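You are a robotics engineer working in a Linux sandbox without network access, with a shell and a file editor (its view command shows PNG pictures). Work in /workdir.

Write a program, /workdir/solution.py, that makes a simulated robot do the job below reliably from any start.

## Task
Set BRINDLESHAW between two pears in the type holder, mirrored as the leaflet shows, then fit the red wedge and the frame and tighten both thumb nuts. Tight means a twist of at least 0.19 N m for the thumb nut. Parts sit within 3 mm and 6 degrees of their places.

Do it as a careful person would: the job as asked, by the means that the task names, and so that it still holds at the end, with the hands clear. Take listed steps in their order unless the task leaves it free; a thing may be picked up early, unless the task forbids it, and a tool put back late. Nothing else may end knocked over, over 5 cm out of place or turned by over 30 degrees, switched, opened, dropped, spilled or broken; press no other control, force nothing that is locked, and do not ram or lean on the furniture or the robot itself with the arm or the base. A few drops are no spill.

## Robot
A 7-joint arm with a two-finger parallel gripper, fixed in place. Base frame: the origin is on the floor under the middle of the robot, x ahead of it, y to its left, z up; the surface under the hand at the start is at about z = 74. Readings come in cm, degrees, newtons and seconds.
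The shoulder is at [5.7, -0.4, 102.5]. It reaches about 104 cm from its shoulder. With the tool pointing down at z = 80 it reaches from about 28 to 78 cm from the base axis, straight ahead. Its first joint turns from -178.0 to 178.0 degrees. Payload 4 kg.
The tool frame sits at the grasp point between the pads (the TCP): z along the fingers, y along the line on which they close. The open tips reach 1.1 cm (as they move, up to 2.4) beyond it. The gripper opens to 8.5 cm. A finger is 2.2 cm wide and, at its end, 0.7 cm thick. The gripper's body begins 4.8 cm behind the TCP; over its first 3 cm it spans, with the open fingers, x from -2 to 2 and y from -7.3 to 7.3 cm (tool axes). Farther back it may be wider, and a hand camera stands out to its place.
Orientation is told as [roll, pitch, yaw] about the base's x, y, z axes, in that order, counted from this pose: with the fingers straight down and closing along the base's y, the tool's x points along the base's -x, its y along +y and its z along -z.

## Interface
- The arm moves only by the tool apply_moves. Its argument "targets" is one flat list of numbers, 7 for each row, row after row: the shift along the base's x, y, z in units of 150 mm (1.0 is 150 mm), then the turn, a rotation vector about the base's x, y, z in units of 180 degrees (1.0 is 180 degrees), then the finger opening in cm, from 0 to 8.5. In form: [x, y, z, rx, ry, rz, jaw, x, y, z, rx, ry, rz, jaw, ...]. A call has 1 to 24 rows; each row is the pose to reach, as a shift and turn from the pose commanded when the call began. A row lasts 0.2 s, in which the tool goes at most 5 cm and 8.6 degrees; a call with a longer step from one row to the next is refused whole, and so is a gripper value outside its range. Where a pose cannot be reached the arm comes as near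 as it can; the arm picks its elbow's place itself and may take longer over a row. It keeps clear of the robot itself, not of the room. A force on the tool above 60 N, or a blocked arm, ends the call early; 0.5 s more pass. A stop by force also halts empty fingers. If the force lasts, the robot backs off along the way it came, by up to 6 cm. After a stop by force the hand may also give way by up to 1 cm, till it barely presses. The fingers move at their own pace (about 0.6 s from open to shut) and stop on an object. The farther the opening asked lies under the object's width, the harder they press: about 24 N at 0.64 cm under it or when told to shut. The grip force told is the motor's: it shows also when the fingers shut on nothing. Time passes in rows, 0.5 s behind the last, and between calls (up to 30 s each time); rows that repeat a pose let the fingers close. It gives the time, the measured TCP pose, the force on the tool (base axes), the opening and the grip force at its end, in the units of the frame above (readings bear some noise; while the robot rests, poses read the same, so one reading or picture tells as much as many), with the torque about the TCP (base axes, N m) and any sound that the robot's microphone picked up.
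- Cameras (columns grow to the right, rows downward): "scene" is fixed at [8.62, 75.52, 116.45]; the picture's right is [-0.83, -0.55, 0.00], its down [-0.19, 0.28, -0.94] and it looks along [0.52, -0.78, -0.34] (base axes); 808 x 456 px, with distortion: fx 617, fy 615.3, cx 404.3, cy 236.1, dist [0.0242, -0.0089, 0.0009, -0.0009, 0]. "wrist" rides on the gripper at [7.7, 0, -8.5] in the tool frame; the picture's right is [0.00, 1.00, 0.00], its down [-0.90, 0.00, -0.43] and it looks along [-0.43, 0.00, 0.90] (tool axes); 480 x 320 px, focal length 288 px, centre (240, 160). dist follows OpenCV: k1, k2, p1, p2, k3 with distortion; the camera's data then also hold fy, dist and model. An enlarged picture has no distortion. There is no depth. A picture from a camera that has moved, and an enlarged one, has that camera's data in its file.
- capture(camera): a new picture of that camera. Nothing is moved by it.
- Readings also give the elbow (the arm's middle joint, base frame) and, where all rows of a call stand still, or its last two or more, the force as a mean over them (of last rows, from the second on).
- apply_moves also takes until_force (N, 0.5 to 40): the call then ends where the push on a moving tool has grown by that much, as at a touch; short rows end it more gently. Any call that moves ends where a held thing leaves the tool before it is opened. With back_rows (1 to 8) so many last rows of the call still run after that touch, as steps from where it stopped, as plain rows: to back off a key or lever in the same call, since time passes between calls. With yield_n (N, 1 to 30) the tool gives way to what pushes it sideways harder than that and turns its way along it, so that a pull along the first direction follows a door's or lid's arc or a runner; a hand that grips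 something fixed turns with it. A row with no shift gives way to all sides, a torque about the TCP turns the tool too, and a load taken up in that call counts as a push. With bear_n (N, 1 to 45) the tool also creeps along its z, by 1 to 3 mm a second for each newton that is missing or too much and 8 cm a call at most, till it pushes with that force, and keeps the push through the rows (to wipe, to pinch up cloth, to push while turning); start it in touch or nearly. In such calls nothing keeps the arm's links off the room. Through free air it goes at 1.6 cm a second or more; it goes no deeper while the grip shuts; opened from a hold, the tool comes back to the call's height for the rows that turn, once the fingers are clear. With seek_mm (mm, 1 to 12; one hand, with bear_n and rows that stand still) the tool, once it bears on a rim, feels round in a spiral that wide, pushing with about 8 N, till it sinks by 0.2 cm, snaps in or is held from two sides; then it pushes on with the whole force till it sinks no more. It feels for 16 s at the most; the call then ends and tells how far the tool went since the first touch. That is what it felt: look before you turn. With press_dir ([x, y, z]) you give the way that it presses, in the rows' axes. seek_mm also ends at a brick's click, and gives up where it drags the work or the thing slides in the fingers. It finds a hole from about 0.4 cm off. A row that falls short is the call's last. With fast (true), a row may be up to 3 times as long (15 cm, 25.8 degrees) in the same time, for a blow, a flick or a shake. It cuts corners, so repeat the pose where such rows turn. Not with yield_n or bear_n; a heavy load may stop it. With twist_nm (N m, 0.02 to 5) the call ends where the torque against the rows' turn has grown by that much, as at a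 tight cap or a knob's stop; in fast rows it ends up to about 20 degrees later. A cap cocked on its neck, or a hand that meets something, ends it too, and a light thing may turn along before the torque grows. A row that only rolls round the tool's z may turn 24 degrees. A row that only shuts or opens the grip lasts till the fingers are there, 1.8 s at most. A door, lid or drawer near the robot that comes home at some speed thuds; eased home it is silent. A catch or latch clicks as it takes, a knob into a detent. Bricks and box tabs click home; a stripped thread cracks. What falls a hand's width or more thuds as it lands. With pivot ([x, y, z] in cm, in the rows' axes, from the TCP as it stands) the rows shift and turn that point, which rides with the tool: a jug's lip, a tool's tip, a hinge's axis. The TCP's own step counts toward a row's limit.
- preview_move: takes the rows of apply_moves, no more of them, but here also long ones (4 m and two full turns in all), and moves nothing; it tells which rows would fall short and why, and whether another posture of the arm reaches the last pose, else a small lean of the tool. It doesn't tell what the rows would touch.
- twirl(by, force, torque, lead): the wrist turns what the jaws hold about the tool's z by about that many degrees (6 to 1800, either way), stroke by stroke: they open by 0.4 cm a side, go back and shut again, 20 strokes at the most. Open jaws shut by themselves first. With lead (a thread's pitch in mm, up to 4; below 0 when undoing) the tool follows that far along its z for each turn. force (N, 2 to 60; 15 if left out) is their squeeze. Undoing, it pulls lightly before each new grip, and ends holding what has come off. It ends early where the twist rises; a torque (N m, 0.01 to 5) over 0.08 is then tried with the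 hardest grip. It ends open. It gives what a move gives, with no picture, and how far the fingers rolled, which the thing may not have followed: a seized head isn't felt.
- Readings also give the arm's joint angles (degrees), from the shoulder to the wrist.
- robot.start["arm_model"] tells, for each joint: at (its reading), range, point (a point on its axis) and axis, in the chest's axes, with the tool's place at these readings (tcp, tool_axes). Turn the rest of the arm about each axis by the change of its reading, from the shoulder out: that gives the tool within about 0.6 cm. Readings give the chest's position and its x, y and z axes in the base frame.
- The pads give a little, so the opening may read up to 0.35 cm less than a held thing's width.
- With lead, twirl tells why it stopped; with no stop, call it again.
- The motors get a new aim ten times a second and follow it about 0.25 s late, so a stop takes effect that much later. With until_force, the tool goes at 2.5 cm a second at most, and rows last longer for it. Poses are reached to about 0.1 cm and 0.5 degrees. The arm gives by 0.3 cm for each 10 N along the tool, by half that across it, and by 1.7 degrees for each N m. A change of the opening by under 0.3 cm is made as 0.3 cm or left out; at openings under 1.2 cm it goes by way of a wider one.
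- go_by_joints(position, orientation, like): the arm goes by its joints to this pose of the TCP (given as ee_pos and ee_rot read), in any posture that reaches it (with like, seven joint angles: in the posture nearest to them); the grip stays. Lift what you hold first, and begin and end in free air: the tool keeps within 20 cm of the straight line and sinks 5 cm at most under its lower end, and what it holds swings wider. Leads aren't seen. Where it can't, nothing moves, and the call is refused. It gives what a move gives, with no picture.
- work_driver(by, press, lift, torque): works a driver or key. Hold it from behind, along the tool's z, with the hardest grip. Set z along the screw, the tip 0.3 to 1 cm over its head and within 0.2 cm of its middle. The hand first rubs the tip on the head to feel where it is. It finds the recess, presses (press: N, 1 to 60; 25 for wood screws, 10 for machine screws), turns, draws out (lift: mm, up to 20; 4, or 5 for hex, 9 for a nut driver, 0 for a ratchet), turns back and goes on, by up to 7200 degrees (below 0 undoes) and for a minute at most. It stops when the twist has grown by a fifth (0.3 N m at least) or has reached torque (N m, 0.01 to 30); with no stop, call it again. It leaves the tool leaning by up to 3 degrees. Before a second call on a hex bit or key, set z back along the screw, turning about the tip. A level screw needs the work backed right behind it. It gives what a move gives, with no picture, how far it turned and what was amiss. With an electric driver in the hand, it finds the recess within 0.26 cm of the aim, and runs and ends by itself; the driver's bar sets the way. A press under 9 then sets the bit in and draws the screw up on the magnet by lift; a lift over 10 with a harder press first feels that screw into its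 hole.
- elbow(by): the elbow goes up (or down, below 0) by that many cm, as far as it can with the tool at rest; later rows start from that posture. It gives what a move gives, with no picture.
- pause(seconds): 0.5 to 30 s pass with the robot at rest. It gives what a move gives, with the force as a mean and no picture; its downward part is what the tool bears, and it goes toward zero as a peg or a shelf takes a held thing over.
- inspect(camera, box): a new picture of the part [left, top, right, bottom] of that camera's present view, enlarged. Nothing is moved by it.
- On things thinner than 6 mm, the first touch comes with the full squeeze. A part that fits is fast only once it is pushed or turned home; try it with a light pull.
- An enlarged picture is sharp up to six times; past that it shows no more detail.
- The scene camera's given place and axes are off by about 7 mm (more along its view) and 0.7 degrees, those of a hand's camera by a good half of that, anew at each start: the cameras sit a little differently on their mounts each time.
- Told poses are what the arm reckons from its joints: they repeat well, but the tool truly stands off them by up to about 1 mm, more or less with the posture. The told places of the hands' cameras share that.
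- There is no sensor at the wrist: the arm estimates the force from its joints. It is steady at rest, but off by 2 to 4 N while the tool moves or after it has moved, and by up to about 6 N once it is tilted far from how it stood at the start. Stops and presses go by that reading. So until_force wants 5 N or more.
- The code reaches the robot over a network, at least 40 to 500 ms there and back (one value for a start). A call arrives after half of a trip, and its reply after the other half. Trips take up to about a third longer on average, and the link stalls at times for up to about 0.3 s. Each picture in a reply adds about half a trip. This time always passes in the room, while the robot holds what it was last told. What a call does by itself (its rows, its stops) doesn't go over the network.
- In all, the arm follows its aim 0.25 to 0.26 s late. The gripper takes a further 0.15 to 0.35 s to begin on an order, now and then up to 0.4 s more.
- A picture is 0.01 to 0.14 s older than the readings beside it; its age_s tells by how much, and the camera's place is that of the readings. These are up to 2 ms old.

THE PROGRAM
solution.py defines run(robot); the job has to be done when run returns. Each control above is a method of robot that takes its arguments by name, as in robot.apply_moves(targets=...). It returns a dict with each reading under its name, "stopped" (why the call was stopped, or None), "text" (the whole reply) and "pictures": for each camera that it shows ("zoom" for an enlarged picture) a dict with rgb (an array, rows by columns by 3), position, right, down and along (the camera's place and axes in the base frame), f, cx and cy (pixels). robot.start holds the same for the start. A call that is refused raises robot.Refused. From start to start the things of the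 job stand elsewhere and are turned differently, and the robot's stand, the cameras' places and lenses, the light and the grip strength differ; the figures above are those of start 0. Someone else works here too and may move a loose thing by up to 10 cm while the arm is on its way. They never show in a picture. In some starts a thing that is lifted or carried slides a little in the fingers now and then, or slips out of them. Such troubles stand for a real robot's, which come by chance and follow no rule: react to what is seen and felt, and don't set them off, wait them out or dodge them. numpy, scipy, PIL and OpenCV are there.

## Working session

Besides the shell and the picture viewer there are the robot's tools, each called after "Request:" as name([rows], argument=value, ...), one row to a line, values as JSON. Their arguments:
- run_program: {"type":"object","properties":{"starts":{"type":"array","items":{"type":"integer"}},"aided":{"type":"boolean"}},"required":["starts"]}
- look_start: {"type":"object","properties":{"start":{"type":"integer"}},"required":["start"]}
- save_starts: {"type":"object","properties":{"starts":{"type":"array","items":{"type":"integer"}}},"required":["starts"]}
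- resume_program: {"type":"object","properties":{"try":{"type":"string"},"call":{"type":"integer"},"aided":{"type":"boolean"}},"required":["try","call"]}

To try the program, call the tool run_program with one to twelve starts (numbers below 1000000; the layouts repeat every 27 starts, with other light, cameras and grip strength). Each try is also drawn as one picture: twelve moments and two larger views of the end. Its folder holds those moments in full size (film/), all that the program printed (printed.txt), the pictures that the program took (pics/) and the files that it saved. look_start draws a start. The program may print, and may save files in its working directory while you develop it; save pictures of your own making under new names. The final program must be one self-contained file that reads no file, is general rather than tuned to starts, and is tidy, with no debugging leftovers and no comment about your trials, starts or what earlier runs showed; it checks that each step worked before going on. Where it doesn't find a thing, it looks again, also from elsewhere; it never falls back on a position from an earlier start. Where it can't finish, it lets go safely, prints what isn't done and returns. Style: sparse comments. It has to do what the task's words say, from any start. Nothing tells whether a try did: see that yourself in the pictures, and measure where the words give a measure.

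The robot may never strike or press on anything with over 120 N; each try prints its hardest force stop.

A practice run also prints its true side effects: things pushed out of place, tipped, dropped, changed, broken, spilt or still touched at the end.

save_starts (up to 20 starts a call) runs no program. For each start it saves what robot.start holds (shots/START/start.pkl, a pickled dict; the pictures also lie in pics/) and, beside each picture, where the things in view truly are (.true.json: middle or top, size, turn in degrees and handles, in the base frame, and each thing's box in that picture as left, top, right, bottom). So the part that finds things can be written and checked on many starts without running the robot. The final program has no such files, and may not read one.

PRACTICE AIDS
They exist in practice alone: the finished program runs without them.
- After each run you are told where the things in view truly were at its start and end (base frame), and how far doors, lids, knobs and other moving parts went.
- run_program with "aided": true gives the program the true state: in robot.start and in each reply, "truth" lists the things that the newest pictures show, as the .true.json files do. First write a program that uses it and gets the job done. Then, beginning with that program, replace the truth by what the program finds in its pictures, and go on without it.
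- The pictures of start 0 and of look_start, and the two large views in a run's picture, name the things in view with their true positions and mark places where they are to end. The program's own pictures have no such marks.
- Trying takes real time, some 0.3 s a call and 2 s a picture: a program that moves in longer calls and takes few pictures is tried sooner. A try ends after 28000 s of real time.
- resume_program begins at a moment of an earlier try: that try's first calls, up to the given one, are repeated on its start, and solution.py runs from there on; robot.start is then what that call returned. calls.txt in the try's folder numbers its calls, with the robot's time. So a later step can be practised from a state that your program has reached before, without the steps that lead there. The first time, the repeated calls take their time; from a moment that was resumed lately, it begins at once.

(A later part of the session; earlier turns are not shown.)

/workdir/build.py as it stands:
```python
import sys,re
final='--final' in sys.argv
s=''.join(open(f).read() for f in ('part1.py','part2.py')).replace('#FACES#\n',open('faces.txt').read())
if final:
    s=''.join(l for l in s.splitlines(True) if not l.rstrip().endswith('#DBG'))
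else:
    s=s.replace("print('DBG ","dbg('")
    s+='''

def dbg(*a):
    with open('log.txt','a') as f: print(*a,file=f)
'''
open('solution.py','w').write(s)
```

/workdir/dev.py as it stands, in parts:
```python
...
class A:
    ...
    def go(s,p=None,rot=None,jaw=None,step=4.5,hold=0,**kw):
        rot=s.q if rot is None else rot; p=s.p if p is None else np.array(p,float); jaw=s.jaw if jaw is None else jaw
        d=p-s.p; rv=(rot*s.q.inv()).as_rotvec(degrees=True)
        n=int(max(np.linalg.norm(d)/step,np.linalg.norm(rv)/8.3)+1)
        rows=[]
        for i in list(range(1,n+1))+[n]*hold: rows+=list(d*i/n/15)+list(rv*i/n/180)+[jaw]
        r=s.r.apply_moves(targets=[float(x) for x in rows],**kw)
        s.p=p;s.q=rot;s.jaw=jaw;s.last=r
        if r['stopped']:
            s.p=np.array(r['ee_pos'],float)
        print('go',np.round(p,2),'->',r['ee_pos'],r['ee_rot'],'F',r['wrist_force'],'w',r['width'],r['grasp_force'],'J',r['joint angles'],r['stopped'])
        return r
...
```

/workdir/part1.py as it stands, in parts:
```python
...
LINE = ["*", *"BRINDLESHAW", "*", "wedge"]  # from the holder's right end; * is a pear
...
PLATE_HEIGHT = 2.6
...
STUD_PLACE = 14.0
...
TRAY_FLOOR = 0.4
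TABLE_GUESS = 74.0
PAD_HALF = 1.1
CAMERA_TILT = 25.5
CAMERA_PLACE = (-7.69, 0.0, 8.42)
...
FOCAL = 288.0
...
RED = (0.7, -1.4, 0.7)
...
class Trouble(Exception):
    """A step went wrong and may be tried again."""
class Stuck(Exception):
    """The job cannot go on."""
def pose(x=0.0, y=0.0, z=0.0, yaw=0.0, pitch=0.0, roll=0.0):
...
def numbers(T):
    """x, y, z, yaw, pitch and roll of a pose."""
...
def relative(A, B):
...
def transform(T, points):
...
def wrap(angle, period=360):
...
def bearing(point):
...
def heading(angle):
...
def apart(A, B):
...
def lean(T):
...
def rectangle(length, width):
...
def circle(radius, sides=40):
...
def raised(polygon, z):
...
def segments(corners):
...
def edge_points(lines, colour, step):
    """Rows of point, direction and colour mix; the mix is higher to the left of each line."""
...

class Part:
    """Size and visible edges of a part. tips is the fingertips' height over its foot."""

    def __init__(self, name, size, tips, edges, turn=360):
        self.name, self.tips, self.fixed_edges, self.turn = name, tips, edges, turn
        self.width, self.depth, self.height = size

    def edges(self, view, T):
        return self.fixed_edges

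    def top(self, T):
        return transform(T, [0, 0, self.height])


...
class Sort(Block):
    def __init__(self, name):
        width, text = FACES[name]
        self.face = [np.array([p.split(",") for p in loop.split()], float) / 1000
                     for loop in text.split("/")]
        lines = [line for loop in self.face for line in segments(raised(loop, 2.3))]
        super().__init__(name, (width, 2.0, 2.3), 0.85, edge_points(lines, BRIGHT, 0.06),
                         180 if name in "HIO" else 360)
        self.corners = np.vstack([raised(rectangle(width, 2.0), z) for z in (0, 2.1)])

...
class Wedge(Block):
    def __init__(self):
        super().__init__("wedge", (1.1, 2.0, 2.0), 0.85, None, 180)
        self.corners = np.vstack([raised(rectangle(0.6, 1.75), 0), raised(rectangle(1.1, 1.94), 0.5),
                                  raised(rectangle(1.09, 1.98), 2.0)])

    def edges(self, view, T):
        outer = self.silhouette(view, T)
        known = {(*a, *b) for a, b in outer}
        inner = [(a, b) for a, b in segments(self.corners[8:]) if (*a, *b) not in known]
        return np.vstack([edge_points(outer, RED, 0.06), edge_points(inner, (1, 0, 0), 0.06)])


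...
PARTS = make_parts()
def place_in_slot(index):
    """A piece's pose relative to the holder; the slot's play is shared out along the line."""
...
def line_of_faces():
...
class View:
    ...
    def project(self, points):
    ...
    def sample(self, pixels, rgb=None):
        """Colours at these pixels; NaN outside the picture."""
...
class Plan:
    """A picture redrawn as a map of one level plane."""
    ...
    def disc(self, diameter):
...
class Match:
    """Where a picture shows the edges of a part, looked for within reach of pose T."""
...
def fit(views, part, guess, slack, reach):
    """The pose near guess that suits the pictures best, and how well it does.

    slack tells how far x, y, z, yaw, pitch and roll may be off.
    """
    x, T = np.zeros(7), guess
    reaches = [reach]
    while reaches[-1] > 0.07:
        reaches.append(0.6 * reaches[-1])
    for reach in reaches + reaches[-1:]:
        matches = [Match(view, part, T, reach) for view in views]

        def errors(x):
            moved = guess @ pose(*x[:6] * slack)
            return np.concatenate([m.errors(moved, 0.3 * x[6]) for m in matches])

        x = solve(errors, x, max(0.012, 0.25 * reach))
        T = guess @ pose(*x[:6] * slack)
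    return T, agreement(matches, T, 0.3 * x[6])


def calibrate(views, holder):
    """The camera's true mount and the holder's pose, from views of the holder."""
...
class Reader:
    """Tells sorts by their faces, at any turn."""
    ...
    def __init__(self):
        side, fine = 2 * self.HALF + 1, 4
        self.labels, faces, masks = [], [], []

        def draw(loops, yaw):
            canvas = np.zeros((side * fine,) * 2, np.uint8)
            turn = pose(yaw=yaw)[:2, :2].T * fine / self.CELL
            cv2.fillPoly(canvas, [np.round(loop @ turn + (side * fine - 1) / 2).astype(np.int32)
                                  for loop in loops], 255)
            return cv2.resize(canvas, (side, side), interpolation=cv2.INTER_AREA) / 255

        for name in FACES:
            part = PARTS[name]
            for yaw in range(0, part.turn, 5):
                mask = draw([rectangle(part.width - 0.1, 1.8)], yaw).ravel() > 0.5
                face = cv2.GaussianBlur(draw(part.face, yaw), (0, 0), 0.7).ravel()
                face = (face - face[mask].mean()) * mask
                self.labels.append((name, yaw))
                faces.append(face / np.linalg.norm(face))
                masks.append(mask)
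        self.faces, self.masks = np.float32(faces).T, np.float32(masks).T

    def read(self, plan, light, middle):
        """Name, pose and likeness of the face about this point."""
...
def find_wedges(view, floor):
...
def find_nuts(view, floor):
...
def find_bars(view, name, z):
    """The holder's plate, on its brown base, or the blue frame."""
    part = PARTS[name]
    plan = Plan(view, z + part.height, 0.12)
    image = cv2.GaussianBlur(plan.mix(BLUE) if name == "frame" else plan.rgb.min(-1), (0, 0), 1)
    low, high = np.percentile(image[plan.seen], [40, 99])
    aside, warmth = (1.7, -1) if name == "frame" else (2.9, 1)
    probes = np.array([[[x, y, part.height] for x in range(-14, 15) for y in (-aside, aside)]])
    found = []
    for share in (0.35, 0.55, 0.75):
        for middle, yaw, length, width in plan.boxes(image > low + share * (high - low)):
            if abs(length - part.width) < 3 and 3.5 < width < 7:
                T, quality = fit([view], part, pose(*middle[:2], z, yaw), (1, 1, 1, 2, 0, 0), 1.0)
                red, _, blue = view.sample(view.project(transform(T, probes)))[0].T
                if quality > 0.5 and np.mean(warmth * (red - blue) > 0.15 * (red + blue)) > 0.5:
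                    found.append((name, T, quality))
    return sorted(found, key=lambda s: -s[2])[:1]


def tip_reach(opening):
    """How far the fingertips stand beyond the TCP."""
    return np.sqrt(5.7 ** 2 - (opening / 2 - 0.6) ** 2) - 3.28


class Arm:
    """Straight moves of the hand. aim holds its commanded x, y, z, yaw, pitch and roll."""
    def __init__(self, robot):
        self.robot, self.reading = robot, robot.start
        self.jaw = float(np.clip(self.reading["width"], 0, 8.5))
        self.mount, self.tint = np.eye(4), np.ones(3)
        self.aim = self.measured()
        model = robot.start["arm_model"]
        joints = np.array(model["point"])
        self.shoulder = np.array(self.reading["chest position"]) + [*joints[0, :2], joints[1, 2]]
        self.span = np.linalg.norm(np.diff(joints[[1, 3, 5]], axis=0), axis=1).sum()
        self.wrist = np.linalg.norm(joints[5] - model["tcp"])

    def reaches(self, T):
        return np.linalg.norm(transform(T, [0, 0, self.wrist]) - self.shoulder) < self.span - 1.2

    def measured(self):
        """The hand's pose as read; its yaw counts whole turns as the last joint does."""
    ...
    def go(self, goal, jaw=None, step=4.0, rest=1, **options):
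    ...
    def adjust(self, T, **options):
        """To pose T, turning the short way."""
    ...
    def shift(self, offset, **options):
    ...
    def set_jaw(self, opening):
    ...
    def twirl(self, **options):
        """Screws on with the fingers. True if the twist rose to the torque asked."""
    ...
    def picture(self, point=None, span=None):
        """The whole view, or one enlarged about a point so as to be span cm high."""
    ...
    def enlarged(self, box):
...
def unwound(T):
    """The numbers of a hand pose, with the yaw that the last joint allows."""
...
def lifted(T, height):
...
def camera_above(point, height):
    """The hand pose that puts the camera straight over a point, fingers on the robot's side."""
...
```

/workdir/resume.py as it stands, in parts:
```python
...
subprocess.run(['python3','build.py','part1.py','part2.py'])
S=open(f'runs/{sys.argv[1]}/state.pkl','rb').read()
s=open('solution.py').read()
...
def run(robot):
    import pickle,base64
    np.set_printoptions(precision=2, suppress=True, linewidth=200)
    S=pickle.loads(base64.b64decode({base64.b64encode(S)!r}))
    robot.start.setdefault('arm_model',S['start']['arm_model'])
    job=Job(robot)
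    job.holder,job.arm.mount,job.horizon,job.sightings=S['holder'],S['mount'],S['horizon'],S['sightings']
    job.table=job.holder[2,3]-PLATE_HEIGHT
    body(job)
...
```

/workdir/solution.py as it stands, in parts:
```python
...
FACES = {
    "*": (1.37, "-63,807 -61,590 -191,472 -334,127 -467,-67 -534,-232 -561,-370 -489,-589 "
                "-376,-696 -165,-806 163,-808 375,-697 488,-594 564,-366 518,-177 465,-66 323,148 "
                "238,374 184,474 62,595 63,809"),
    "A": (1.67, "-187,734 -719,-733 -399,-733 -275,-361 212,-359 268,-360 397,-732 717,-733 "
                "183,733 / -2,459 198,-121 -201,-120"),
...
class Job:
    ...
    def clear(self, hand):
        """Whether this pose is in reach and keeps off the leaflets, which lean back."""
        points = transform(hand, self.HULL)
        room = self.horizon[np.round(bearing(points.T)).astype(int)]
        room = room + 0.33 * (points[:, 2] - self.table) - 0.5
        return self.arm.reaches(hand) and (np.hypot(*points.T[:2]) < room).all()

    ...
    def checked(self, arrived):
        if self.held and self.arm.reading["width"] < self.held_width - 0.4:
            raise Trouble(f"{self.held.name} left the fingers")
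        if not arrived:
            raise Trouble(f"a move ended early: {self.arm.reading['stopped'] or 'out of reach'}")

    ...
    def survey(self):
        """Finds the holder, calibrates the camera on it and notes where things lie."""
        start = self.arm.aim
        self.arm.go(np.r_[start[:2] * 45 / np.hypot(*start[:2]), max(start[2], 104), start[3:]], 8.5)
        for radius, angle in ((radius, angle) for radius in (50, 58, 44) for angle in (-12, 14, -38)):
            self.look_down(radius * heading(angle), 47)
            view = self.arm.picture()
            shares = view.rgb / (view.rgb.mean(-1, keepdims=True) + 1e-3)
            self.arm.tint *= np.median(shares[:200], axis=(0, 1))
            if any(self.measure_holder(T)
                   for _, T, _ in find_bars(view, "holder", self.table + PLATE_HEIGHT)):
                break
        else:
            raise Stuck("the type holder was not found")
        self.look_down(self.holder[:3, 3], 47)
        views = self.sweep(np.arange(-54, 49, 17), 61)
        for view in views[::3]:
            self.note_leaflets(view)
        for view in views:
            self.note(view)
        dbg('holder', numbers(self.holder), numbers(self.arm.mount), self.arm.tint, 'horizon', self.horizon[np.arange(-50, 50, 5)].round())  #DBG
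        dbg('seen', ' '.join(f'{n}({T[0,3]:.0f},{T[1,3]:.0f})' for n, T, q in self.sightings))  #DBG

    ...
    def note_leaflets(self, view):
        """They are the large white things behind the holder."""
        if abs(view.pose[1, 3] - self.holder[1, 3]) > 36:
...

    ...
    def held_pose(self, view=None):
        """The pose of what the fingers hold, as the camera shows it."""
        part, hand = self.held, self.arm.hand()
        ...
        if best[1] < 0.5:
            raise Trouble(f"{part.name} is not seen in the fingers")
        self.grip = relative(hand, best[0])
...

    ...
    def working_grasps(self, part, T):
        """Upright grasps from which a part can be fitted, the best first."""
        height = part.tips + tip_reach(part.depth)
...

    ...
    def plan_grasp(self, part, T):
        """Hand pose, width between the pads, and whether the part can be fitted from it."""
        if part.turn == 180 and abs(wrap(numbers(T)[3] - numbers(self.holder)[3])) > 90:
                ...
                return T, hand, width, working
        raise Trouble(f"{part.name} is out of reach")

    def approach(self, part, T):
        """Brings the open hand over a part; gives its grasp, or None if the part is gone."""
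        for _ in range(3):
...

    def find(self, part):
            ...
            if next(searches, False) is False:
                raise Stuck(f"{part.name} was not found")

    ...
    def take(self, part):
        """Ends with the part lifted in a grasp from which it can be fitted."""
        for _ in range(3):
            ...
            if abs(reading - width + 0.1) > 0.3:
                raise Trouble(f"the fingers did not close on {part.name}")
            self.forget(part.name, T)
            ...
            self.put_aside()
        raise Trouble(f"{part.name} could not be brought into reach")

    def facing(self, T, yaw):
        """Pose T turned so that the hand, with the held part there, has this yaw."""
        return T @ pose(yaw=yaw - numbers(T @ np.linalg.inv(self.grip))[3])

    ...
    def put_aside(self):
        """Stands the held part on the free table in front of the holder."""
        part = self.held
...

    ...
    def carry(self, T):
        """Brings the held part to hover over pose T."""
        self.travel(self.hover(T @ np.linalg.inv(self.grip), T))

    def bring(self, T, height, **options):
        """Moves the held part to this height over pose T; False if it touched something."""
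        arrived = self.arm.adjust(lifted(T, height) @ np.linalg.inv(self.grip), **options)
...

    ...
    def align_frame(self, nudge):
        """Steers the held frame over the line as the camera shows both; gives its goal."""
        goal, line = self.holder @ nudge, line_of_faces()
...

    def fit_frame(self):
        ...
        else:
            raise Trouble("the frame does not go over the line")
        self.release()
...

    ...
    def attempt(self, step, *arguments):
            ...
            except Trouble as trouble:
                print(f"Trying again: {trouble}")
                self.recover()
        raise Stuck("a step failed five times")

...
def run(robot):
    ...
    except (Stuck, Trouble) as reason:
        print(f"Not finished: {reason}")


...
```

```bash
cd /workdir && python3 - <<'E'
s=open('part1.py').read()
s=s.replace('''                if quality > 0.5 and np.mean(warmth * (red - blue) > 0.15 * (red + blue)) > 0.5:
''','''                coloured = np.mean(warmth * (red - blue) > 0.15 * (red + blue)) > 0.5
                if coloured and quality > 0.5 and abs(T[2, 3] - z) < 2:
''')
s=s.replace('''        self.span = np.linalg.norm(np.diff(joints[[1, 3, 5]], axis=0), axis=1).sum()
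''','''        self.upper, self.fore = np.linalg.norm(np.diff(joints[[1, 3, 5]], axis=0), axis=1)
''')
s=s.replace('''        return np.linalg.norm(transform(T, [0, 0, self.wrist]) - self.shoulder) < self.span - 1.2
''','''        """Whether the hand gets there with the elbow up and the wrist not bent too far."""
        wrist = transform(T, [0, 0, self.wrist]) - self.shoulder
        distance = np.linalg.norm(wrist)
        if not 26 < distance < self.upper + self.fore - 1.2:
            return False
        out = wrist / distance
        up = np.array([0, 0, 1]) - out[2] * out
        along = (self.fore ** 2 - self.upper ** 2 + distance ** 2) / (2 * distance)
        forearm = along * out - np.sqrt(self.fore ** 2 - along ** 2) * up / np.linalg.norm(up)
        return forearm @ T[:3, 2] < 0.42 * self.fore
''')
s=s.replace('''def tip_reach(opening):''','''def clutter(view, middle, points):
    """The share of these points that do not look like the bare ground round middle."""
    ring = middle + raised(np.vstack([circle(radius) for radius in (2.5, 3.5, 4.5)]), 0)
    ground, colours = (np.log(view.sample(view.project(p[None]))[0] + 5) for p in (ring, points))
    return np.mean(np.abs(colours - np.nanmedian(ground, axis=0)).max(1) > 0.6)


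def right_way_up(view, part, T):
    """Of a nearly symmetric face's two turns, the one that suits its outline better."""
    face = Part(part.name, (part.width, part.depth, part.height), 0, part.fixed_edges)
    results = []
    for yaw in (0, 180):
        turned = fit([view], face, T @ pose(yaw=yaw), (0.2, 0.2, 0.2, 3, 0.5, 0.5), 0.1)[0]
        errors = Match(view, face, turned, 0.08).errors(turned)
        results.append((np.minimum(np.abs(errors - np.median(errors)), 0.02).mean(), yaw))
    print('DBG way up', np.array(results)[:, 0] * 1000)  #DBG
    return T @ pose(yaw=min(results)[1])


def tip_reach(opening):''')
s=s.replace('''        return np.vstack([edge_points(outer, RED, 0.06), edge_points(inner, (1, 0, 0), 0.06)])
''','''        return np.vstack([edge_points(outer, RED, 0.06), edge_points(inner, (1, 0, 0), 0.06)])
''')
s=s.replace('''class Part:
    """Size and visible edges of a part. tips is the fingertips' height over its foot."""
''','''class Part:
    """Size and visible edges of a part.

    tips is the fingertips' height over its foot, turn the angle after which it looks the same.
    """
''')
s=s.replace('''    def top(self, T):
''','''    def face(self):
        """The part as seen when its neighbours hide all but its top."""
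        return Part(self.name, (self.width, self.depth, self.height), 0, self.top_edges)

    def top(self, T):
''')
s=s.replace("self.name, self.tips, self.fixed_edges, self.turn","self.name, self.tips, self.top_edges, self.turn").replace("fixed_edges","top_edges")
s=s.replace("self.face = [np.array","self.outline = [np.array").replace("for loop in self.face for","for loop in self.outline for").replace("draw(part.face, yaw)","draw(part.outline, yaw)")
s=s.replace('''    face = Part(part.name, (part.width, part.depth, part.height), 0, part.top_edges)
    results = []
''','''    face, results = part.face(), []
''')
s=s.replace('''        super().__init__("wedge", (1.1, 2.0, 2.0), 0.85, None, 180)
        self.corners = np.vstack([raised(rectangle(0.6, 1.75), 0), raised(rectangle(1.1, 1.94), 0.5),
                                  raised(rectangle(1.09, 1.98), 2.0)])
''','''        self.corners = np.vstack([raised(rectangle(0.6, 1.75), 0), raised(rectangle(1.1, 1.94), 0.5),
                                  raised(rectangle(1.09, 1.98), 2.0)])
        top = edge_points(segments(self.corners[8:]), (1.3, -0.7, 0), 0.06)
        super().__init__("wedge", (1.1, 2.0, 2.0), 0.85, top, 180)
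''')
open('part1.py','w').write(s)
E
cat > part2.py <<'E'


class Job:
    # Points on the outside of the gripper, its camera and the wrist, in the hand's axes.
    HULL = np.array([[x, side * y, z] for side in (-1, 1) for x, y, z in (
        (2, 6.8, 5), (-2, 6.8, 5), (-10.3, 2.5, 8), (3.3, 3.3, 10), (-9, 4.5, 18))])

    def __init__(self, robot):
        self.robot, self.arm, self.reader = robot, Arm(robot), Reader()
        self.table, self.holder = TABLE_GUESS, None
        self.horizon = np.full(360, 200.0)  # by bearing, how far off the leaflets' feet stand
        self.sightings = []
        self.held = self.grip = self.held_width = None
        self.fitted = []

    # Getting about

    def clear(self, hand):
        """Whether this pose is in reach and keeps off the leaflets, which lean back."""
        points = transform(hand, self.HULL)
        room = self.horizon[np.round(bearing(points.T)).astype(int)]
        room = room + 0.33 * (points[:, 2] - self.table) - 0.5
        return self.arm.reaches(hand) and (np.hypot(*points.T[:2]) < room).all()

    def carry_height(self):
        return self.table + PLATE_HEIGHT + 2.8

    def travel(self, hand, jaw=None):
        """To a pose over the table, keeping within reach and off the leaflets."""
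        start, goal = self.arm.aim.copy(), unwound(hand)
        stops = [goal]
        if not all(self.clear(pose(*start + k * (goal - start))) for k in np.arange(1, 20) / 20):
            radius = min(58, self.horizon.min() - 12)
            ends = [np.r_[radius * heading(bearing(aim))[:2], aim[2:]] for aim in (start, goal)]
            middle = (ends[0] + ends[1]) / 2
            middle[:2] = radius * heading(bearing(middle))[:2]
            stops = [ends[0], middle, ends[1], goal]
        for stop in stops:
            self.checked(self.arm.go(stop, jaw, rest=2 if stop is goal else 0))

    def checked(self, arrived):
        if self.held and self.arm.reading["width"] < self.held_width - 0.4:
            raise Trouble(f"{self.held.name} left the fingers")
        if not arrived:
            raise Trouble(f"a move ended early: {self.arm.reading['stopped'] or 'out of reach'}")

    def rise(self):
        low = self.carry_height() + 3.5 - self.arm.aim[2]
        if low > 0:
            self.arm.shift([0, 0, low], step=2)

    # Looking

    def look_down(self, point, height):
        """Brings the camera over a point, or as near to that as it gets."""
        point = np.r_[point[:2], self.table]
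        for share in np.linspace(0, 1, 25):
            hand = camera_above(point + share * (np.r_[55 * heading(bearing(point))[:2], self.table] - point), height)
            if self.clear(hand):
                break
        self.travel(hand, None if self.held else 8.5)

    def sweep(self, bearings, radius):
        views = []
        if abs(bearing(self.arm.aim) - bearings[0]) > abs(bearing(self.arm.aim) - bearings[-1]):
            bearings = bearings[::-1]
        for angle in bearings:
            self.look_down(radius * heading(angle), 47)
            views += [self.arm.picture(), self.arm.enlarged([120, 0, 360, 160]),
                      self.arm.enlarged([120, 125, 360, 285])]
        return views

    def survey(self):
        """Finds the holder, calibrates the camera on it and notes where things lie."""
        start = self.arm.aim
        self.arm.go(np.r_[start[:2] * 45 / np.hypot(*start[:2]), max(start[2], 104), start[3:]], 8.5)
        for radius, angle in ((radius, angle) for radius in (50, 58, 44) for angle in (-12, 14, -38)):
            self.look_down(radius * heading(angle), 47)
            view = self.arm.picture()
            shares = view.rgb / (view.rgb.mean(-1, keepdims=True) + 1e-3)
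            self.arm.tint *= np.median(shares[:200], axis=(0, 1))
            if any(self.measure_holder(T)
                   for _, T, _ in find_bars(view, "holder", self.table + PLATE_HEIGHT)):
                break
        else:
            raise Stuck("the type holder was not found")
        self.look_down(self.holder[:3, 3], 47)
        views = self.sweep(np.arange(-54, 49, 17), 61)
        for view in views[::3]:
            self.note_leaflets(view)
        for view in views:
            self.note(view)
        print('DBG holder', numbers(self.holder), numbers(self.arm.mount), self.arm.tint, 'horizon', self.horizon[np.arange(-50, 50, 5)].round())  #DBG
        print('DBG seen', ' '.join(f'{n}({T[0,3]:.0f},{T[1,3]:.0f})' for n, T, q in self.sightings))  #DBG

    def measure_holder(self, rough):
        if wrap(numbers(rough)[3] - bearing(rough[:, 3])) > 0:
            rough = rough @ pose(yaw=180)
        views = []
        stances = [(0, 0, 7), (0, 30, -7), (-90, 30, -7), (-90, 0, 7), (-180, 0, 7), (-180, 30, -7)]
        for side in (-1, 1):
            end = transform(rough, [13 * side, 0, 0])
            for yaw, pitch, aside in stances[::-side]:
                camera = pose(*end, numbers(rough)[3] + yaw, pitch - CAMERA_TILT) @ pose(0, aside * side, 18)
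                hand = camera @ pose(pitch=CAMERA_TILT) @ pose(*-np.array(CAMERA_PLACE))
                if self.clear(hand):
                    self.travel(hand)
                    views.append(self.arm.picture(end, 8))
        if len(views) < 8:
            return False
        mount, holder, quality = calibrate(views, rough)
        print('DBG calibrated', len(views), quality)  #DBG
        if quality < 0.85:
            return False
        self.arm.mount, self.holder, self.table = mount, holder, holder[2, 3] - PLATE_HEIGHT
        return True

    def note_leaflets(self, view):
        """They are the large white things behind the holder."""
        if abs(view.pose[1, 3] - self.holder[1, 3]) > 36:
            return
        plan = Plan(view, self.table, 0.2)
        low, high = plan.rgb.min(-1), plan.rgb.max(-1)
        grey = low > 0.84 * high
        white = np.uint8(grey & (low > 1.6 * np.median(low[grey])))
        count, labels = cv2.connectedComponents(cv2.morphologyEx(white, cv2.MORPH_OPEN, plan.disc(0.5)))
        for label in range(1, count):
            points = plan.points(np.argwhere(labels == label)[:, ::-1])
            behind = transform(np.linalg.inv(self.holder), points)[:, 1].min() > 12
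            if behind and np.ptp(points, axis=0).max() > 6:
                np.minimum.at(self.horizon, np.round(bearing(points.T)).astype(int),
                              np.hypot(*points.T[:2]))

    def detect(self, view, names, floor=None):
        """Name, rough pose and likeness of the loose parts in a picture."""
        floor = self.table + TRAY_FLOOR if floor is None else floor
        found = []
        if set(names) & set(FACES):
            found += self.reader.find(view, floor)
        if "wedge" in names:
            found += find_wedges(view, floor)
        if "nut" in names:
            found += find_nuts(view, floor - TRAY_FLOOR)
        if "frame" in names:
            found += find_bars(view, "frame", floor + 1)
        return [(name, T, likeness) for name, T, likeness in found
                if name in names and np.hypot(*T[:2, 3]) < self.horizon[round(bearing(T[:, 3]))]
                and all(name != other or apart(T, place) > 1.5 for other, place in self.fitted)]

    def note(self, view):
        for sighting in self.detect(view, list(PARTS) if view.focal > 1.5 * FOCAL else ["frame"]):
            self.remember(*sighting)

    def remember(self, name, T, likeness=1.0):
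        rivals = [s for s in self.sightings if s[0] == name and apart(s[1], T) < 1.5 and likeness < 1]
        self.forget(name, T)
        self.sightings.insert(0, max([(name, T, likeness)] + rivals, key=lambda s: s[2]))

    def forget(self, name, T):
        self.sightings = [s for s in self.sightings if s[0] != name or apart(s[1], T) > 1.5]

    def glance(self, point):
        self.look_down(point, 40)
        self.note(self.arm.picture())
        for box in ([0, 10, 270, 190], [210, 10, 480, 190], [120, 125, 360, 285]):
            self.note(self.arm.enlarged(box))

    def candidates(self, name):
        """Where a part of this name may lie: first from memory, then from ever wider searches."""
        last = None
        for search in ("none", "near", 61, 48, 72):
            if search == "near" and last is not None:
                self.glance(last[:3, 3])
            elif not isinstance(search, str):
                for view in self.sweep(np.arange(-54, 49, 17), search):
                    self.note(view)
            for _ in range(4):
                known = [T for seen, T, _ in self.sightings if seen == name]
                if not known:
                    break
                last = known[0]
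                self.forget(name, last)
                yield last

    def examine(self, part, rough):
        """The exact pose of a part that should lie under the fingers, or None."""
        if part.name == "frame":
            view, found, reach = self.arm.enlarged([100, 0, 380, 187]), [rough], 0.6
        else:
            view, reach = self.arm.picture(part.top(rough), 5), 0.3
            floor = rough[2, 3] + TRAY_FLOOR * (part.name == "nut")
            found = [T for _, T, _ in self.detect(view, [part.name], floor)] + [rough]
        for guess in found:
            turns = range(0, 180, 30) if part.name == "wedge" else (0,)
            slack = (0.4, 0.4, 0.3, 8 * bool(part.turn), 0, 0)
            T, quality = max((fit([view], part, guess @ pose(yaw=yaw), slack, reach) for yaw in turns),
                             key=lambda result: result[1])
            if quality > 0.65:
                if part.name in "NS":
                    T = right_way_up(self.arm.picture(part.top(T), 2.5), part, T)
                print('DBG examine', part.name, numbers(T), round(quality, 2))  #DBG
                return T
        print('DBG examine failed', part.name, numbers(rough), len(found), quality)  #DBG
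        return None

    def held_pose(self, view=None):
        """The pose of what the fingers hold, as the camera shows it."""
        part, hand = self.held, self.arm.hand()
        if view is None and part.name == "frame":
            view = self.arm.enlarged([100, 0, 380, 187])
        elif view is None:
            view = self.arm.picture(transform(hand @ self.grip, [0, 0, 0.7 * part.height]), 4.5)
        turn = bool(part.turn)
        T, quality = fit([view], part, hand @ self.grip, (0.05, 0.05, 0.05, 0.5 * turn, 0.3, 0.2), 0.2)
        best = T, quality + 0.05
        for x, z, pitch in [(0, 0, 0)] + [(x, z, pitch) for x in (0, -0.4, 0.4, -0.8, 0.8)
                                          for z in (0, -0.5) for pitch in (0, -15, 15)]:
            guess = hand @ pose(x, 0, z - 2, 0, pitch) @ pose(z=2) @ self.grip
            slack = (0.4, 0.1, 0.3, 1.0 * turn, 5, 0.3)
            best = max(best, fit([view], part, guess, slack, 0.3), key=lambda result: result[1])
            if best[1] > 0.8:
                break
        print('DBG held', part.name, numbers(relative(self.grip, relative(hand, best[0]))), round(best[1], 2), 'tight', round(quality, 2), 'SLID' * bool(quality + 0.05 < best[1]), self.arm.reading['time_s'])  #DBG
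        if best[1] < 0.5:
            raise Trouble(f"{part.name} is not seen in the fingers")
        self.grip = relative(hand, best[0])
        return best[0]

    # Taking and putting down

    def working_grasps(self, part, T):
        """Upright grasps from which a part can be fitted, the best first."""
        height = part.tips + tip_reach(part.depth)
        if part.name == "nut":
            out = bearing(T[:, 3]) - numbers(T)[3]
            return [T @ pose(z=height, yaw=out + yaw)
                    for yaw in (180, 150, 210, 120, 240, 90, 270, 60, 300, 30, 330)]
        if part.name == "frame":
            # Off its middle, so that the camera sees an end of the window.
            return [T @ pose(yaw=yaw) @ pose(-3.5, 0, height) for yaw in (0, 180)]
        # The pads stay behind the face that will meet the line.
        grasps = [pose(min(0, part.width / 2 - 0.08 - PAD_HALF), 0, height, yaw) for yaw in (0, 180)]
        return [T @ grasp for grasp in grasps]

    def fetching_grasps(self, part, T):
        """Grasps for parts that are hemmed in, too far off or too near a leaflet."""
        out = bearing(T[:, 3]) + 180 - numbers(T)[3]
        grasps = []
        if part.name == "frame":
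            options = []
        elif part.name == "nut":
            options = [(out + yaw, part.depth) for yaw in (0, -25, 25, -50, 50)]
        else:
            options = sorted(((yaw, part.width if yaw % 180 else part.depth)
                              for yaw in (0, 90, 180, 270)), key=lambda o: abs(wrap(o[0] - out)))[:2]
        for pitch in (CAMERA_TILT, 35, 0):
            for yaw, width in options:
                corner = pose(0.5, 0, 0.7 * part.tips, 0, pitch)
                grasps.append((T @ pose(yaw=yaw) @ corner @ pose(-PAD_HALF, 0, tip_reach(width)), width))
        return grasps

    def hover(self, hand, T):
        return lifted(hand, max(self.carry_height() - T[2, 3], 3))

    def plan_grasp(self, part, T, above):
        """Hand pose, width between the pads, and whether the part can be fitted from it."""
        if part.turn == 180 and abs(wrap(numbers(T)[3] - numbers(self.holder)[3])) > 90:
            T = T @ pose(yaw=180)
        options = [(hand, part.depth, True) for hand in self.working_grasps(part, T)]
        options += [(hand, width, False) for hand, width in self.fetching_grasps(part, T)]
        options = [(hand, width, working) for hand, width, working in options
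                   if abs(wrap(numbers(hand)[3] - bearing(hand[:, 3]))) > 20
                   and self.clear(hand) and self.clear(self.hover(hand, T))]
        if not options:
            raise Stuck(f"{part.name} is out of reach")

        def crowding(option):
            hand, width, _ = option
            feet = transform(hand, [[x, side * (width / 2 + y), -tip_reach(width)] for side in (-1, 1)
                                    for x in np.linspace(-1.3, 1.3, 9) for y in np.linspace(0.4, 1.6, 5)])
            feet[:, 2] = T[2, 3]
            return max(0.1, clutter(above, T[:3, 3], feet)) if part.name != "frame" else 0

        print('DBG crowding', np.array([crowding(o) for o in options]))  #DBG
        return T, *min(options, key=crowding)

    def approach(self, part, rough):
        """Brings the open hand over a part; gives its grasp, or None if the part is gone."""
        self.look_down(rough[:3, 3], 40 if part.name == "frame" else 26)
        above = self.arm.picture(part.top(rough), 40 if part.name == "frame" else 18)
        found = [T for _, T, _ in self.detect(above, [part.name])]
        if not found:
            print('DBG not seen from above', part.name, numbers(rough))  #DBG
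            return None
        T = min(found, key=lambda T: apart(T, rough))
        for _ in range(3):
            self.forget(part.name, T)
            T, hand, width, _ = self.plan_grasp(part, T, above)
            self.travel(self.hover(hand, T), width + 1.2)
            seen, T = T, self.examine(part, T)
            if T is None:
                self.remember(part.name, seen)
                return None
            plan = self.plan_grasp(part, T, above)
            off = numbers(relative(hand, plan[1]))
            if np.abs(off[:3]).max() < 1.2 and np.abs(off[3:]).max() < 10:
                return plan
        return None

    def find(self, part):
        for rough in self.candidates(part.name):
            plan = self.approach(part, rough)
            if plan:
                return plan
        raise Stuck(f"{part.name} was not found")

    def take(self, part):
        """Ends with the part lifted in a grasp from which it can be fitted."""
        for _ in range(3):
            T, hand, width, working = self.find(part)
            self.remember(part.name, T)
            self.checked(self.arm.adjust(lifted(hand, 2.2), jaw=width + 1.0, step=1.5, rest=0))
            self.checked(self.arm.adjust(hand, step=0.5, until_force=8))
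            reading = self.arm.set_jaw(width - 0.8)
            print('DBG gripped', part.name, reading, self.arm.reading['grasp_force'], working, self.arm.aim, self.arm.reading['wrist_force'], self.arm.reading['time_s'])  #DBG
            if abs(reading - width + 0.1) > 0.3:
                raise Trouble(f"the fingers did not close on {part.name}")
            self.forget(part.name, T)
            self.held, self.held_width, self.grip = part, reading, relative(hand, T)
            self.checked(self.arm.adjust(self.hover(hand, T), step=1.5))
            if working:
                return
            self.put_aside()
        raise Trouble(f"{part.name} could not be brought into reach")

    def facing(self, T, yaw):
        """Pose T turned so that the hand, with the held part there, has this yaw."""
        return T @ pose(yaw=yaw - numbers(T @ np.linalg.inv(self.grip))[3])

    def carry(self, T):
        """Brings the held part to hover over pose T."""
        self.travel(self.hover(T @ np.linalg.inv(self.grip), T))

    def bring(self, T, height, **options):
        """Moves the held part to this height over pose T; False if it touched something."""
        arrived = self.arm.adjust(lifted(T, height) @ np.linalg.inv(self.grip), **options)
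        self.checked(True)
        print('DBG  bring', round(height, 2), arrived, numbers(relative(T, pose(*self.arm.measured()) @ self.grip)), self.arm.reading['wrist_force'])  #DBG
        return arrived

    def height_over(self, T):
        return (pose(*self.arm.measured()) @ self.grip)[2, 3] - T[2, 3]

    def release(self):
        self.remember(self.held.name, self.arm.hand() @ self.grip)
        self.held = None
        self.arm.set_jaw(self.held_width + 1.0)

    def put_aside(self):
        """Stands the held part on the free table in front of the holder."""
        spots = [transform(self.holder, [x, -11, -PLATE_HEIGHT]) for x in (0, 7, -7, 13, -13)]
        spot = max(spots, key=lambda spot: min(
            [6] + [np.linalg.norm(spot[:2] - T[:2, 3]) for _, T, _ in self.sightings]))
        goals = [self.facing(pose(*spot), bearing(spot) + yaw) for yaw in (180, 225, 135, 270, 90)]
        if self.held.name == "frame":
            goals = [self.holder @ pose(0, -11, -PLATE_HEIGHT)]
        goal = max(goals, key=lambda T: self.clear(T @ np.linalg.inv(self.grip)))
        self.carry(goal)
        try:
            self.held_pose()
        except Trouble:
            pass
        self.bring(goal, 1.0, step=0.5, rest=0, until_force=7)
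        self.bring(goal, -0.5, step=0.15, until_force=5)
        self.release()
        self.rise()

    # The steps

    def place(self, index):
        return self.holder @ place_in_slot(index)

    def done_with(self, name, T):
        self.forget(name, T)
        self.fitted.append((name, T))

    def set_piece(self, index):
        part, goal = PARTS[LINE[index]], self.place(index)
        self.take(part)
        self.carry(goal @ pose(x=-4))
        self.held_pose()
        beside = goal @ pose(x=0 if part.name == "wedge" else -0.3)
        self.checked(self.bring(beside, 2.9, step=1.5))
        self.checked(self.bring(beside, 1.0, step=0.8, until_force=8))
        self.bring(beside, 0.15, step=0.2, until_force=7)
        if self.height_over(goal) > 0.42:
            raise Trouble(f"{part.name} does not go into the slot")
        self.bring(goal, 0.15, step=0.1, until_force=8)
        self.bring(goal, -0.5, step=0.1, until_force=5)
        self.release()
        self.arm.shift([0, 0, 3], step=1)
        view = self.arm.picture(part.top(goal), 4.5)
        T, quality = fit([view], part.face(), goal, (0.3, 0.1, 0, 3, 0, 0), 0.3)
        off = numbers(relative(goal, T))
        print('DBG set', part.name, off, round(quality, 2))  #DBG
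        if quality < 0.45 or abs(off[0]) > 0.2 or abs(off[1]) > 0.15:
            raise Trouble(f"{part.name} does not sit in its place")
        self.done_with(part.name, goal)

    def align_frame(self, nudge):
        """Steers the held frame over the line as the camera shows both; gives its goal."""
        goal, line = self.holder @ nudge, line_of_faces()
        for _ in range(4):
            self.checked(self.bring(goal, 2.0, step=0.3))
            view = self.arm.enlarged([6, 0, 474, 312])
            T, quality = fit([view], line, self.holder, (0.1, 0.1, 0, 0, 0, 0), 0.15)
            print('DBG line', numbers(relative(self.holder, T)), quality)  #DBG
            if quality > 0.5:
                goal = self.holder @ pose(y=relative(self.holder, T)[1, 3]) @ nudge
            off = numbers(relative(goal, self.held_pose(view)))
            print('DBG frame off', off)  #DBG
            if (np.abs(off[[0, 1, 3, 4]]) < [0.04, 0.02, 0.1, 0.5]).all():
                break
        return goal

    def fit_frame(self):
        self.take(PARTS["frame"])
        self.carry(self.holder)
        self.held_pose()
        for x, y, yaw in ((0, 0, 0), (0.04, 0, 0), (0, 0.03, 0), (0, -0.03, 0), (0, 0, 0.15),
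                          (0, 0, -0.15), (-0.06, 0, 0), (0.08, 0, 0), (0, 0.06, 0), (0, -0.06, 0)):
            goal = self.align_frame(pose(0.03 + x, y, 0, yaw))
            self.bring(goal, -0.4, step=0.15, until_force=7)
            if self.height_over(goal) < 0.2:
                break
            print('DBG frame blocked')  #DBG
            self.checked(self.arm.shift([0, 0, 2.4 - self.height_over(goal)], step=0.5))
            self.held_pose()
        else:
            raise Trouble("the frame does not go over the line")
        self.release()
        self.rise()
        self.done_with("frame", self.holder)

    def nut_height(self, seat, height):
        """How far over its seat the nut on a stud stands."""
        nut, guess = PARTS["nut"], lifted(seat, height)
        T, quality = fit([self.arm.picture(nut.top(guess), 5)], nut, guess,
                         (0.04, 0.04, 0.5, 0, 1, 1), 0.4)
        print('DBG nut', numbers(relative(seat, T)), round(quality, 2))  #DBG
        if quality < 0.5 or apart(T, seat) > 0.2 or lean(T) > 4:
            raise Trouble("the nut does not sit on its stud")
        return T[2, 3] - seat[2, 3]

    def fit_nut(self, side):
        nut = PARTS["nut"]
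        seat = self.holder @ pose(side * STUD_PLACE, 0, PARTS["frame"].height)
        self.take(nut)
        goal = self.facing(seat, bearing(seat[:, 3]) + 290)
        self.carry(lifted(goal, 1))
        self.held_pose()
        self.checked(self.bring(goal, 1.4, step=0.5))
        self.bring(goal, 0.2, step=0.15, until_force=6)
        height = self.height_over(goal)
        for k in range(1, 4):
            self.bring(goal @ pose(yaw=-70 * k), height - 0.1 - 0.02 * k, rest=0)
        self.release()

        def turn(height, **options):
            level = seat[2, 3] + height + 0.2 + tip_reach(nut.width)
            self.arm.go(np.r_[seat[:2, 3], level, self.arm.aim[3], 0, 0])
            return self.arm.twirl(**options)

        height = self.nut_height(seat, height)
        for _ in range(7):
            stopped = turn(height, by=1080, force=15, torque=0.15, lead=1.0)
            height = self.nut_height(seat, height - 0.1)
            if stopped and height < 0.15:
                break
        else:
            raise Stuck("a thumb nut does not run down")
        self.done_with("nut", seat)
        for _ in range(3):
            if turn(0, by=120, force=60, torque=0.4) or turn(0, by=90, force=60, torque=0.22):
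                break
        else:
            print("A thumb nut may not be tight: the fingers slip on it")
        self.rise()

    def attempt(self, step, *arguments):
        for _ in range(5):
            try:
                return step(*arguments)
            except Trouble as trouble:
                print(f"Trying again: {trouble}")
                print('DBG TROUBLE', trouble, self.arm.reading['time_s'], self.arm.aim, self.arm.reading['text'].split('\n')[-2:])  #DBG
                self.recover()
        raise Stuck("a step failed five times")

    def recover(self):
        if self.held and self.arm.reading["width"] > self.held_width - 0.4:
            self.rise()
            self.put_aside()
        elif self.held:
            self.remember(self.held.name, self.arm.hand() @ self.grip)
            self.held = None
        else:
            self.arm.set_jaw(self.arm.reading["width"] + 1)
        self.rise()

    def run(self):
        self.survey()
        import pickle; pickle.dump(dict(holder=self.holder, mount=self.arm.mount, tint=self.arm.tint, horizon=self.horizon, sightings=self.sightings, start={k: v for k, v in self.robot.start.items() if k != 'pictures'}), open('state.pkl', 'wb'))  #DBG
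        for index in range(len(LINE)):
            self.attempt(self.set_piece, index)
        self.attempt(self.fit_frame)
        for side in (1, -1):
            self.attempt(self.fit_nut, side)
        self.look_down(self.holder[:3, 3], 28)
        self.arm.picture()
        print("Done")


def run(robot):
    np.set_printoptions(precision=2, suppress=True, linewidth=200)  #DBG
    job = Job(robot)
    try:
        job.run()
    except (Stuck, Trouble) as reason:
        print(f"Not finished: {reason}")
E
sed -i "s/job.holder,job.arm.mount,job.horizon,job.sightings=S\['holder'\],S\['mount'\],S\['horizon'\],S\['sightings'\]/job.holder,job.arm.mount,job.horizon,job.sightings,job.arm.tint=S['holder'],S['mount'],S['horizon'],S['sightings'],S['tint']/" resume.py
python3 build.py; python3 -c "import solution"
```

```text
(no output)
```

Request:
run_program(starts=[2,4])

```text
start 2: the program ran to its end; ended at 409 s after 270 calls; force stops 0; side effects: none; picture: runs/019_start2/film.png
truly, at the start (base frame, cm): pear ornament middle [59.0, 25.0, 75.6], turned 78.0 degrees; letter b type middle [61.7, 17.4, 75.6], turned -14.0 degrees; letter r type middle [48.3, -34.0, 75.6], turned -105.0 degrees; letter i type middle [53.8, 27.4, 75.6], turned -120.0 degrees; letter n type middle [51.3, -46.4, 75.6], turned 91.0 degrees; letter d type middle [51.4, 22.2, 75.6], turned -118.0 degrees; letter l type middle [47.0, -39.6, 75.6], turned 159.0 degrees; letter e type middle [52.6, -40.8, 75.6], turned -97.0 degrees; letter s type middle [56.5, 19.8, 75.6], turned -106.0 degrees; letter h type middle [66.6, 27.7, 75.6], turned -126.0 degrees; letter a type middle [56.3, 32.5, 75.6], turned 158.0 degrees; letter w type middle [61.4, 30.1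, 75.6], turned -128.0 degrees; pear ornament middle [45.8, -45.2, 75.6], turned -99.0 degrees; locking wedge middle [41.5, -38.3, 75.4], turned -13.0 degrees; locking frame middle [61.1, -8.1, 75.7], turned -92.0 degrees; thumb nut middle [69.7, 0.2, 74.5], turned -44.0 degrees
truly, at the end (base frame, cm): pear ornament middle [51.5, -19.7, 77.2], turned -90.0 degrees; letter b type middle [51.5, -18.2, 77.2], turned -90.0 degrees; letter r type middle [51.5, -16.6, 77.2], turned -90.0 degrees; letter i type middle [40.7, -10.0, 75.2], turned 166.0 degrees; letter n type middle [51.3, -46.4, 75.6], turned 91.0 degrees; letter d type middle [51.4, 22.2, 75.6], turned -118.0 degrees; letter l type middle [47.0, -39.6, 75.6], turned 159.0 degrees; letter e type middle [52.6, -40.8, 75.6], turned -97.0 degrees; letter h type middle [66.6, 27.7, 75.6], turned -126.0 degrees; letter a type middle [56.3, 32.5, 75.6], turned 158.0 degrees; pear ornament middle [45.8, -45.2, 75.6], turned -99.0 degrees; locking wedge middle [41.5, -38.3, 75.4], turned -13.0 degrees; locking frame middle [61.1, -8.1, 75.7], turned -92.0 degrees; thumb nut middle [69.7, 0.2, 74.5], turned -44.0 degrees; thumb nut middle [70.4, -23.8, 74.5], turned -82.0 degrees; frame rest middle [61.1, -8.1, 74.7], turned -92.0 degrees
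Trying again: * left the fingers
Trying again: * does not go into the slot
Trying again: R does not go into the slot
Trying again: I does not go into the slot
Trying again: a move ended early: out of reach
Trying again: a move ended early: out of reach
Trying again: a move ended early: out of reach
Trying again: a move ended early: out of reach
Not finished: a step failed five times

start 4: the program ran to its end; ended at 513 s after 337 calls; force stops 0; side effects: none; picture: runs/019_start4/film.png
truly, at the start (base frame, cm): pear ornament middle [58.3, 34.1, 75.6], turned 137.0 degrees; letter b type middle [66.2, 32.6, 75.6], turned 45.0 degrees; letter r type middle [56.2, -29.2, 75.6], turned -130.0 degrees; letter i type middle [53.5, 30.9, 75.6], turned -60.0 degrees; letter n type middle [53.9, -41.7, 75.6], turned 67.0 degrees; letter d type middle [56.7, 26.2, 75.6], turned -58.0 degrees; letter l type middle [52.8, -33.7, 75.6], turned 134.0 degrees; letter e type middle [57.3, -37.2, 75.6], turned -121.0 degrees; letter s type middle [61.5, 29.4, 75.6], turned -46.0 degrees; letter h type middle [59.8, 42.1, 75.6], turned -67.0 degrees; letter a type middle [50.3, 35.7, 75.6], turned -142.0 degrees; letter w type middle [55.1, 38.9, 75.6], turned -69.0 degrees; pear ornament middle [49.3, -38.3, 75.6], turned -123.0 degrees; locking wedge middle [48.2, -30.3, 75.4], turned -37.0 degrees; locking frame middle [68.9, 1.0, 75.7], turned -91.0 degrees; thumb nut middle [76.4, 18.8, 74.5], turned -169.0 degrees
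truly, at the end (base frame, cm): pear ornament middle [56.5, 8.6, 77.2], turned -90.0 degrees; letter b type middle [56.5, -8.3, 77.2], turned -90.0 degrees; letter r type middle [56.5, -6.7, 77.2], turned -90.0 degrees; letter i type middle [56.5, -5.4, 77.2], turned -90.0 degrees; letter n type middle [56.5, -4.2, 77.2], turned -90.0 degrees; letter d type middle [56.5, -2.7, 77.2], turned -90.0 degrees; letter l type middle [56.5, -1.3, 77.2], turned -90.0 degrees; letter e type middle [56.5, 0.1, 77.2], turned -90.0 degrees; letter s type middle [56.5, 1.7, 77.2], turned -90.0 degrees; letter h type middle [56.5, 3.2, 77.2], turned -90.0 degrees; letter a type middle [56.5, 4.8, 77.2], turned -90.0 degrees; letter w type middle [56.5, 6.8, 77.2], turned -90.0 degrees; pear ornament middle [56.5, -9.8, 77.2], turned -90.0 degrees; locking wedge middle [56.5, 9.8, 77.0], turned -90.0 degrees; locking frame middle [56.6, -0.1, 76.9], turned -90.0 degrees; thumb nut middle [76.4, 18.8, 74.5], turned -169.0 degrees
Not finished: nut is out of reach
```

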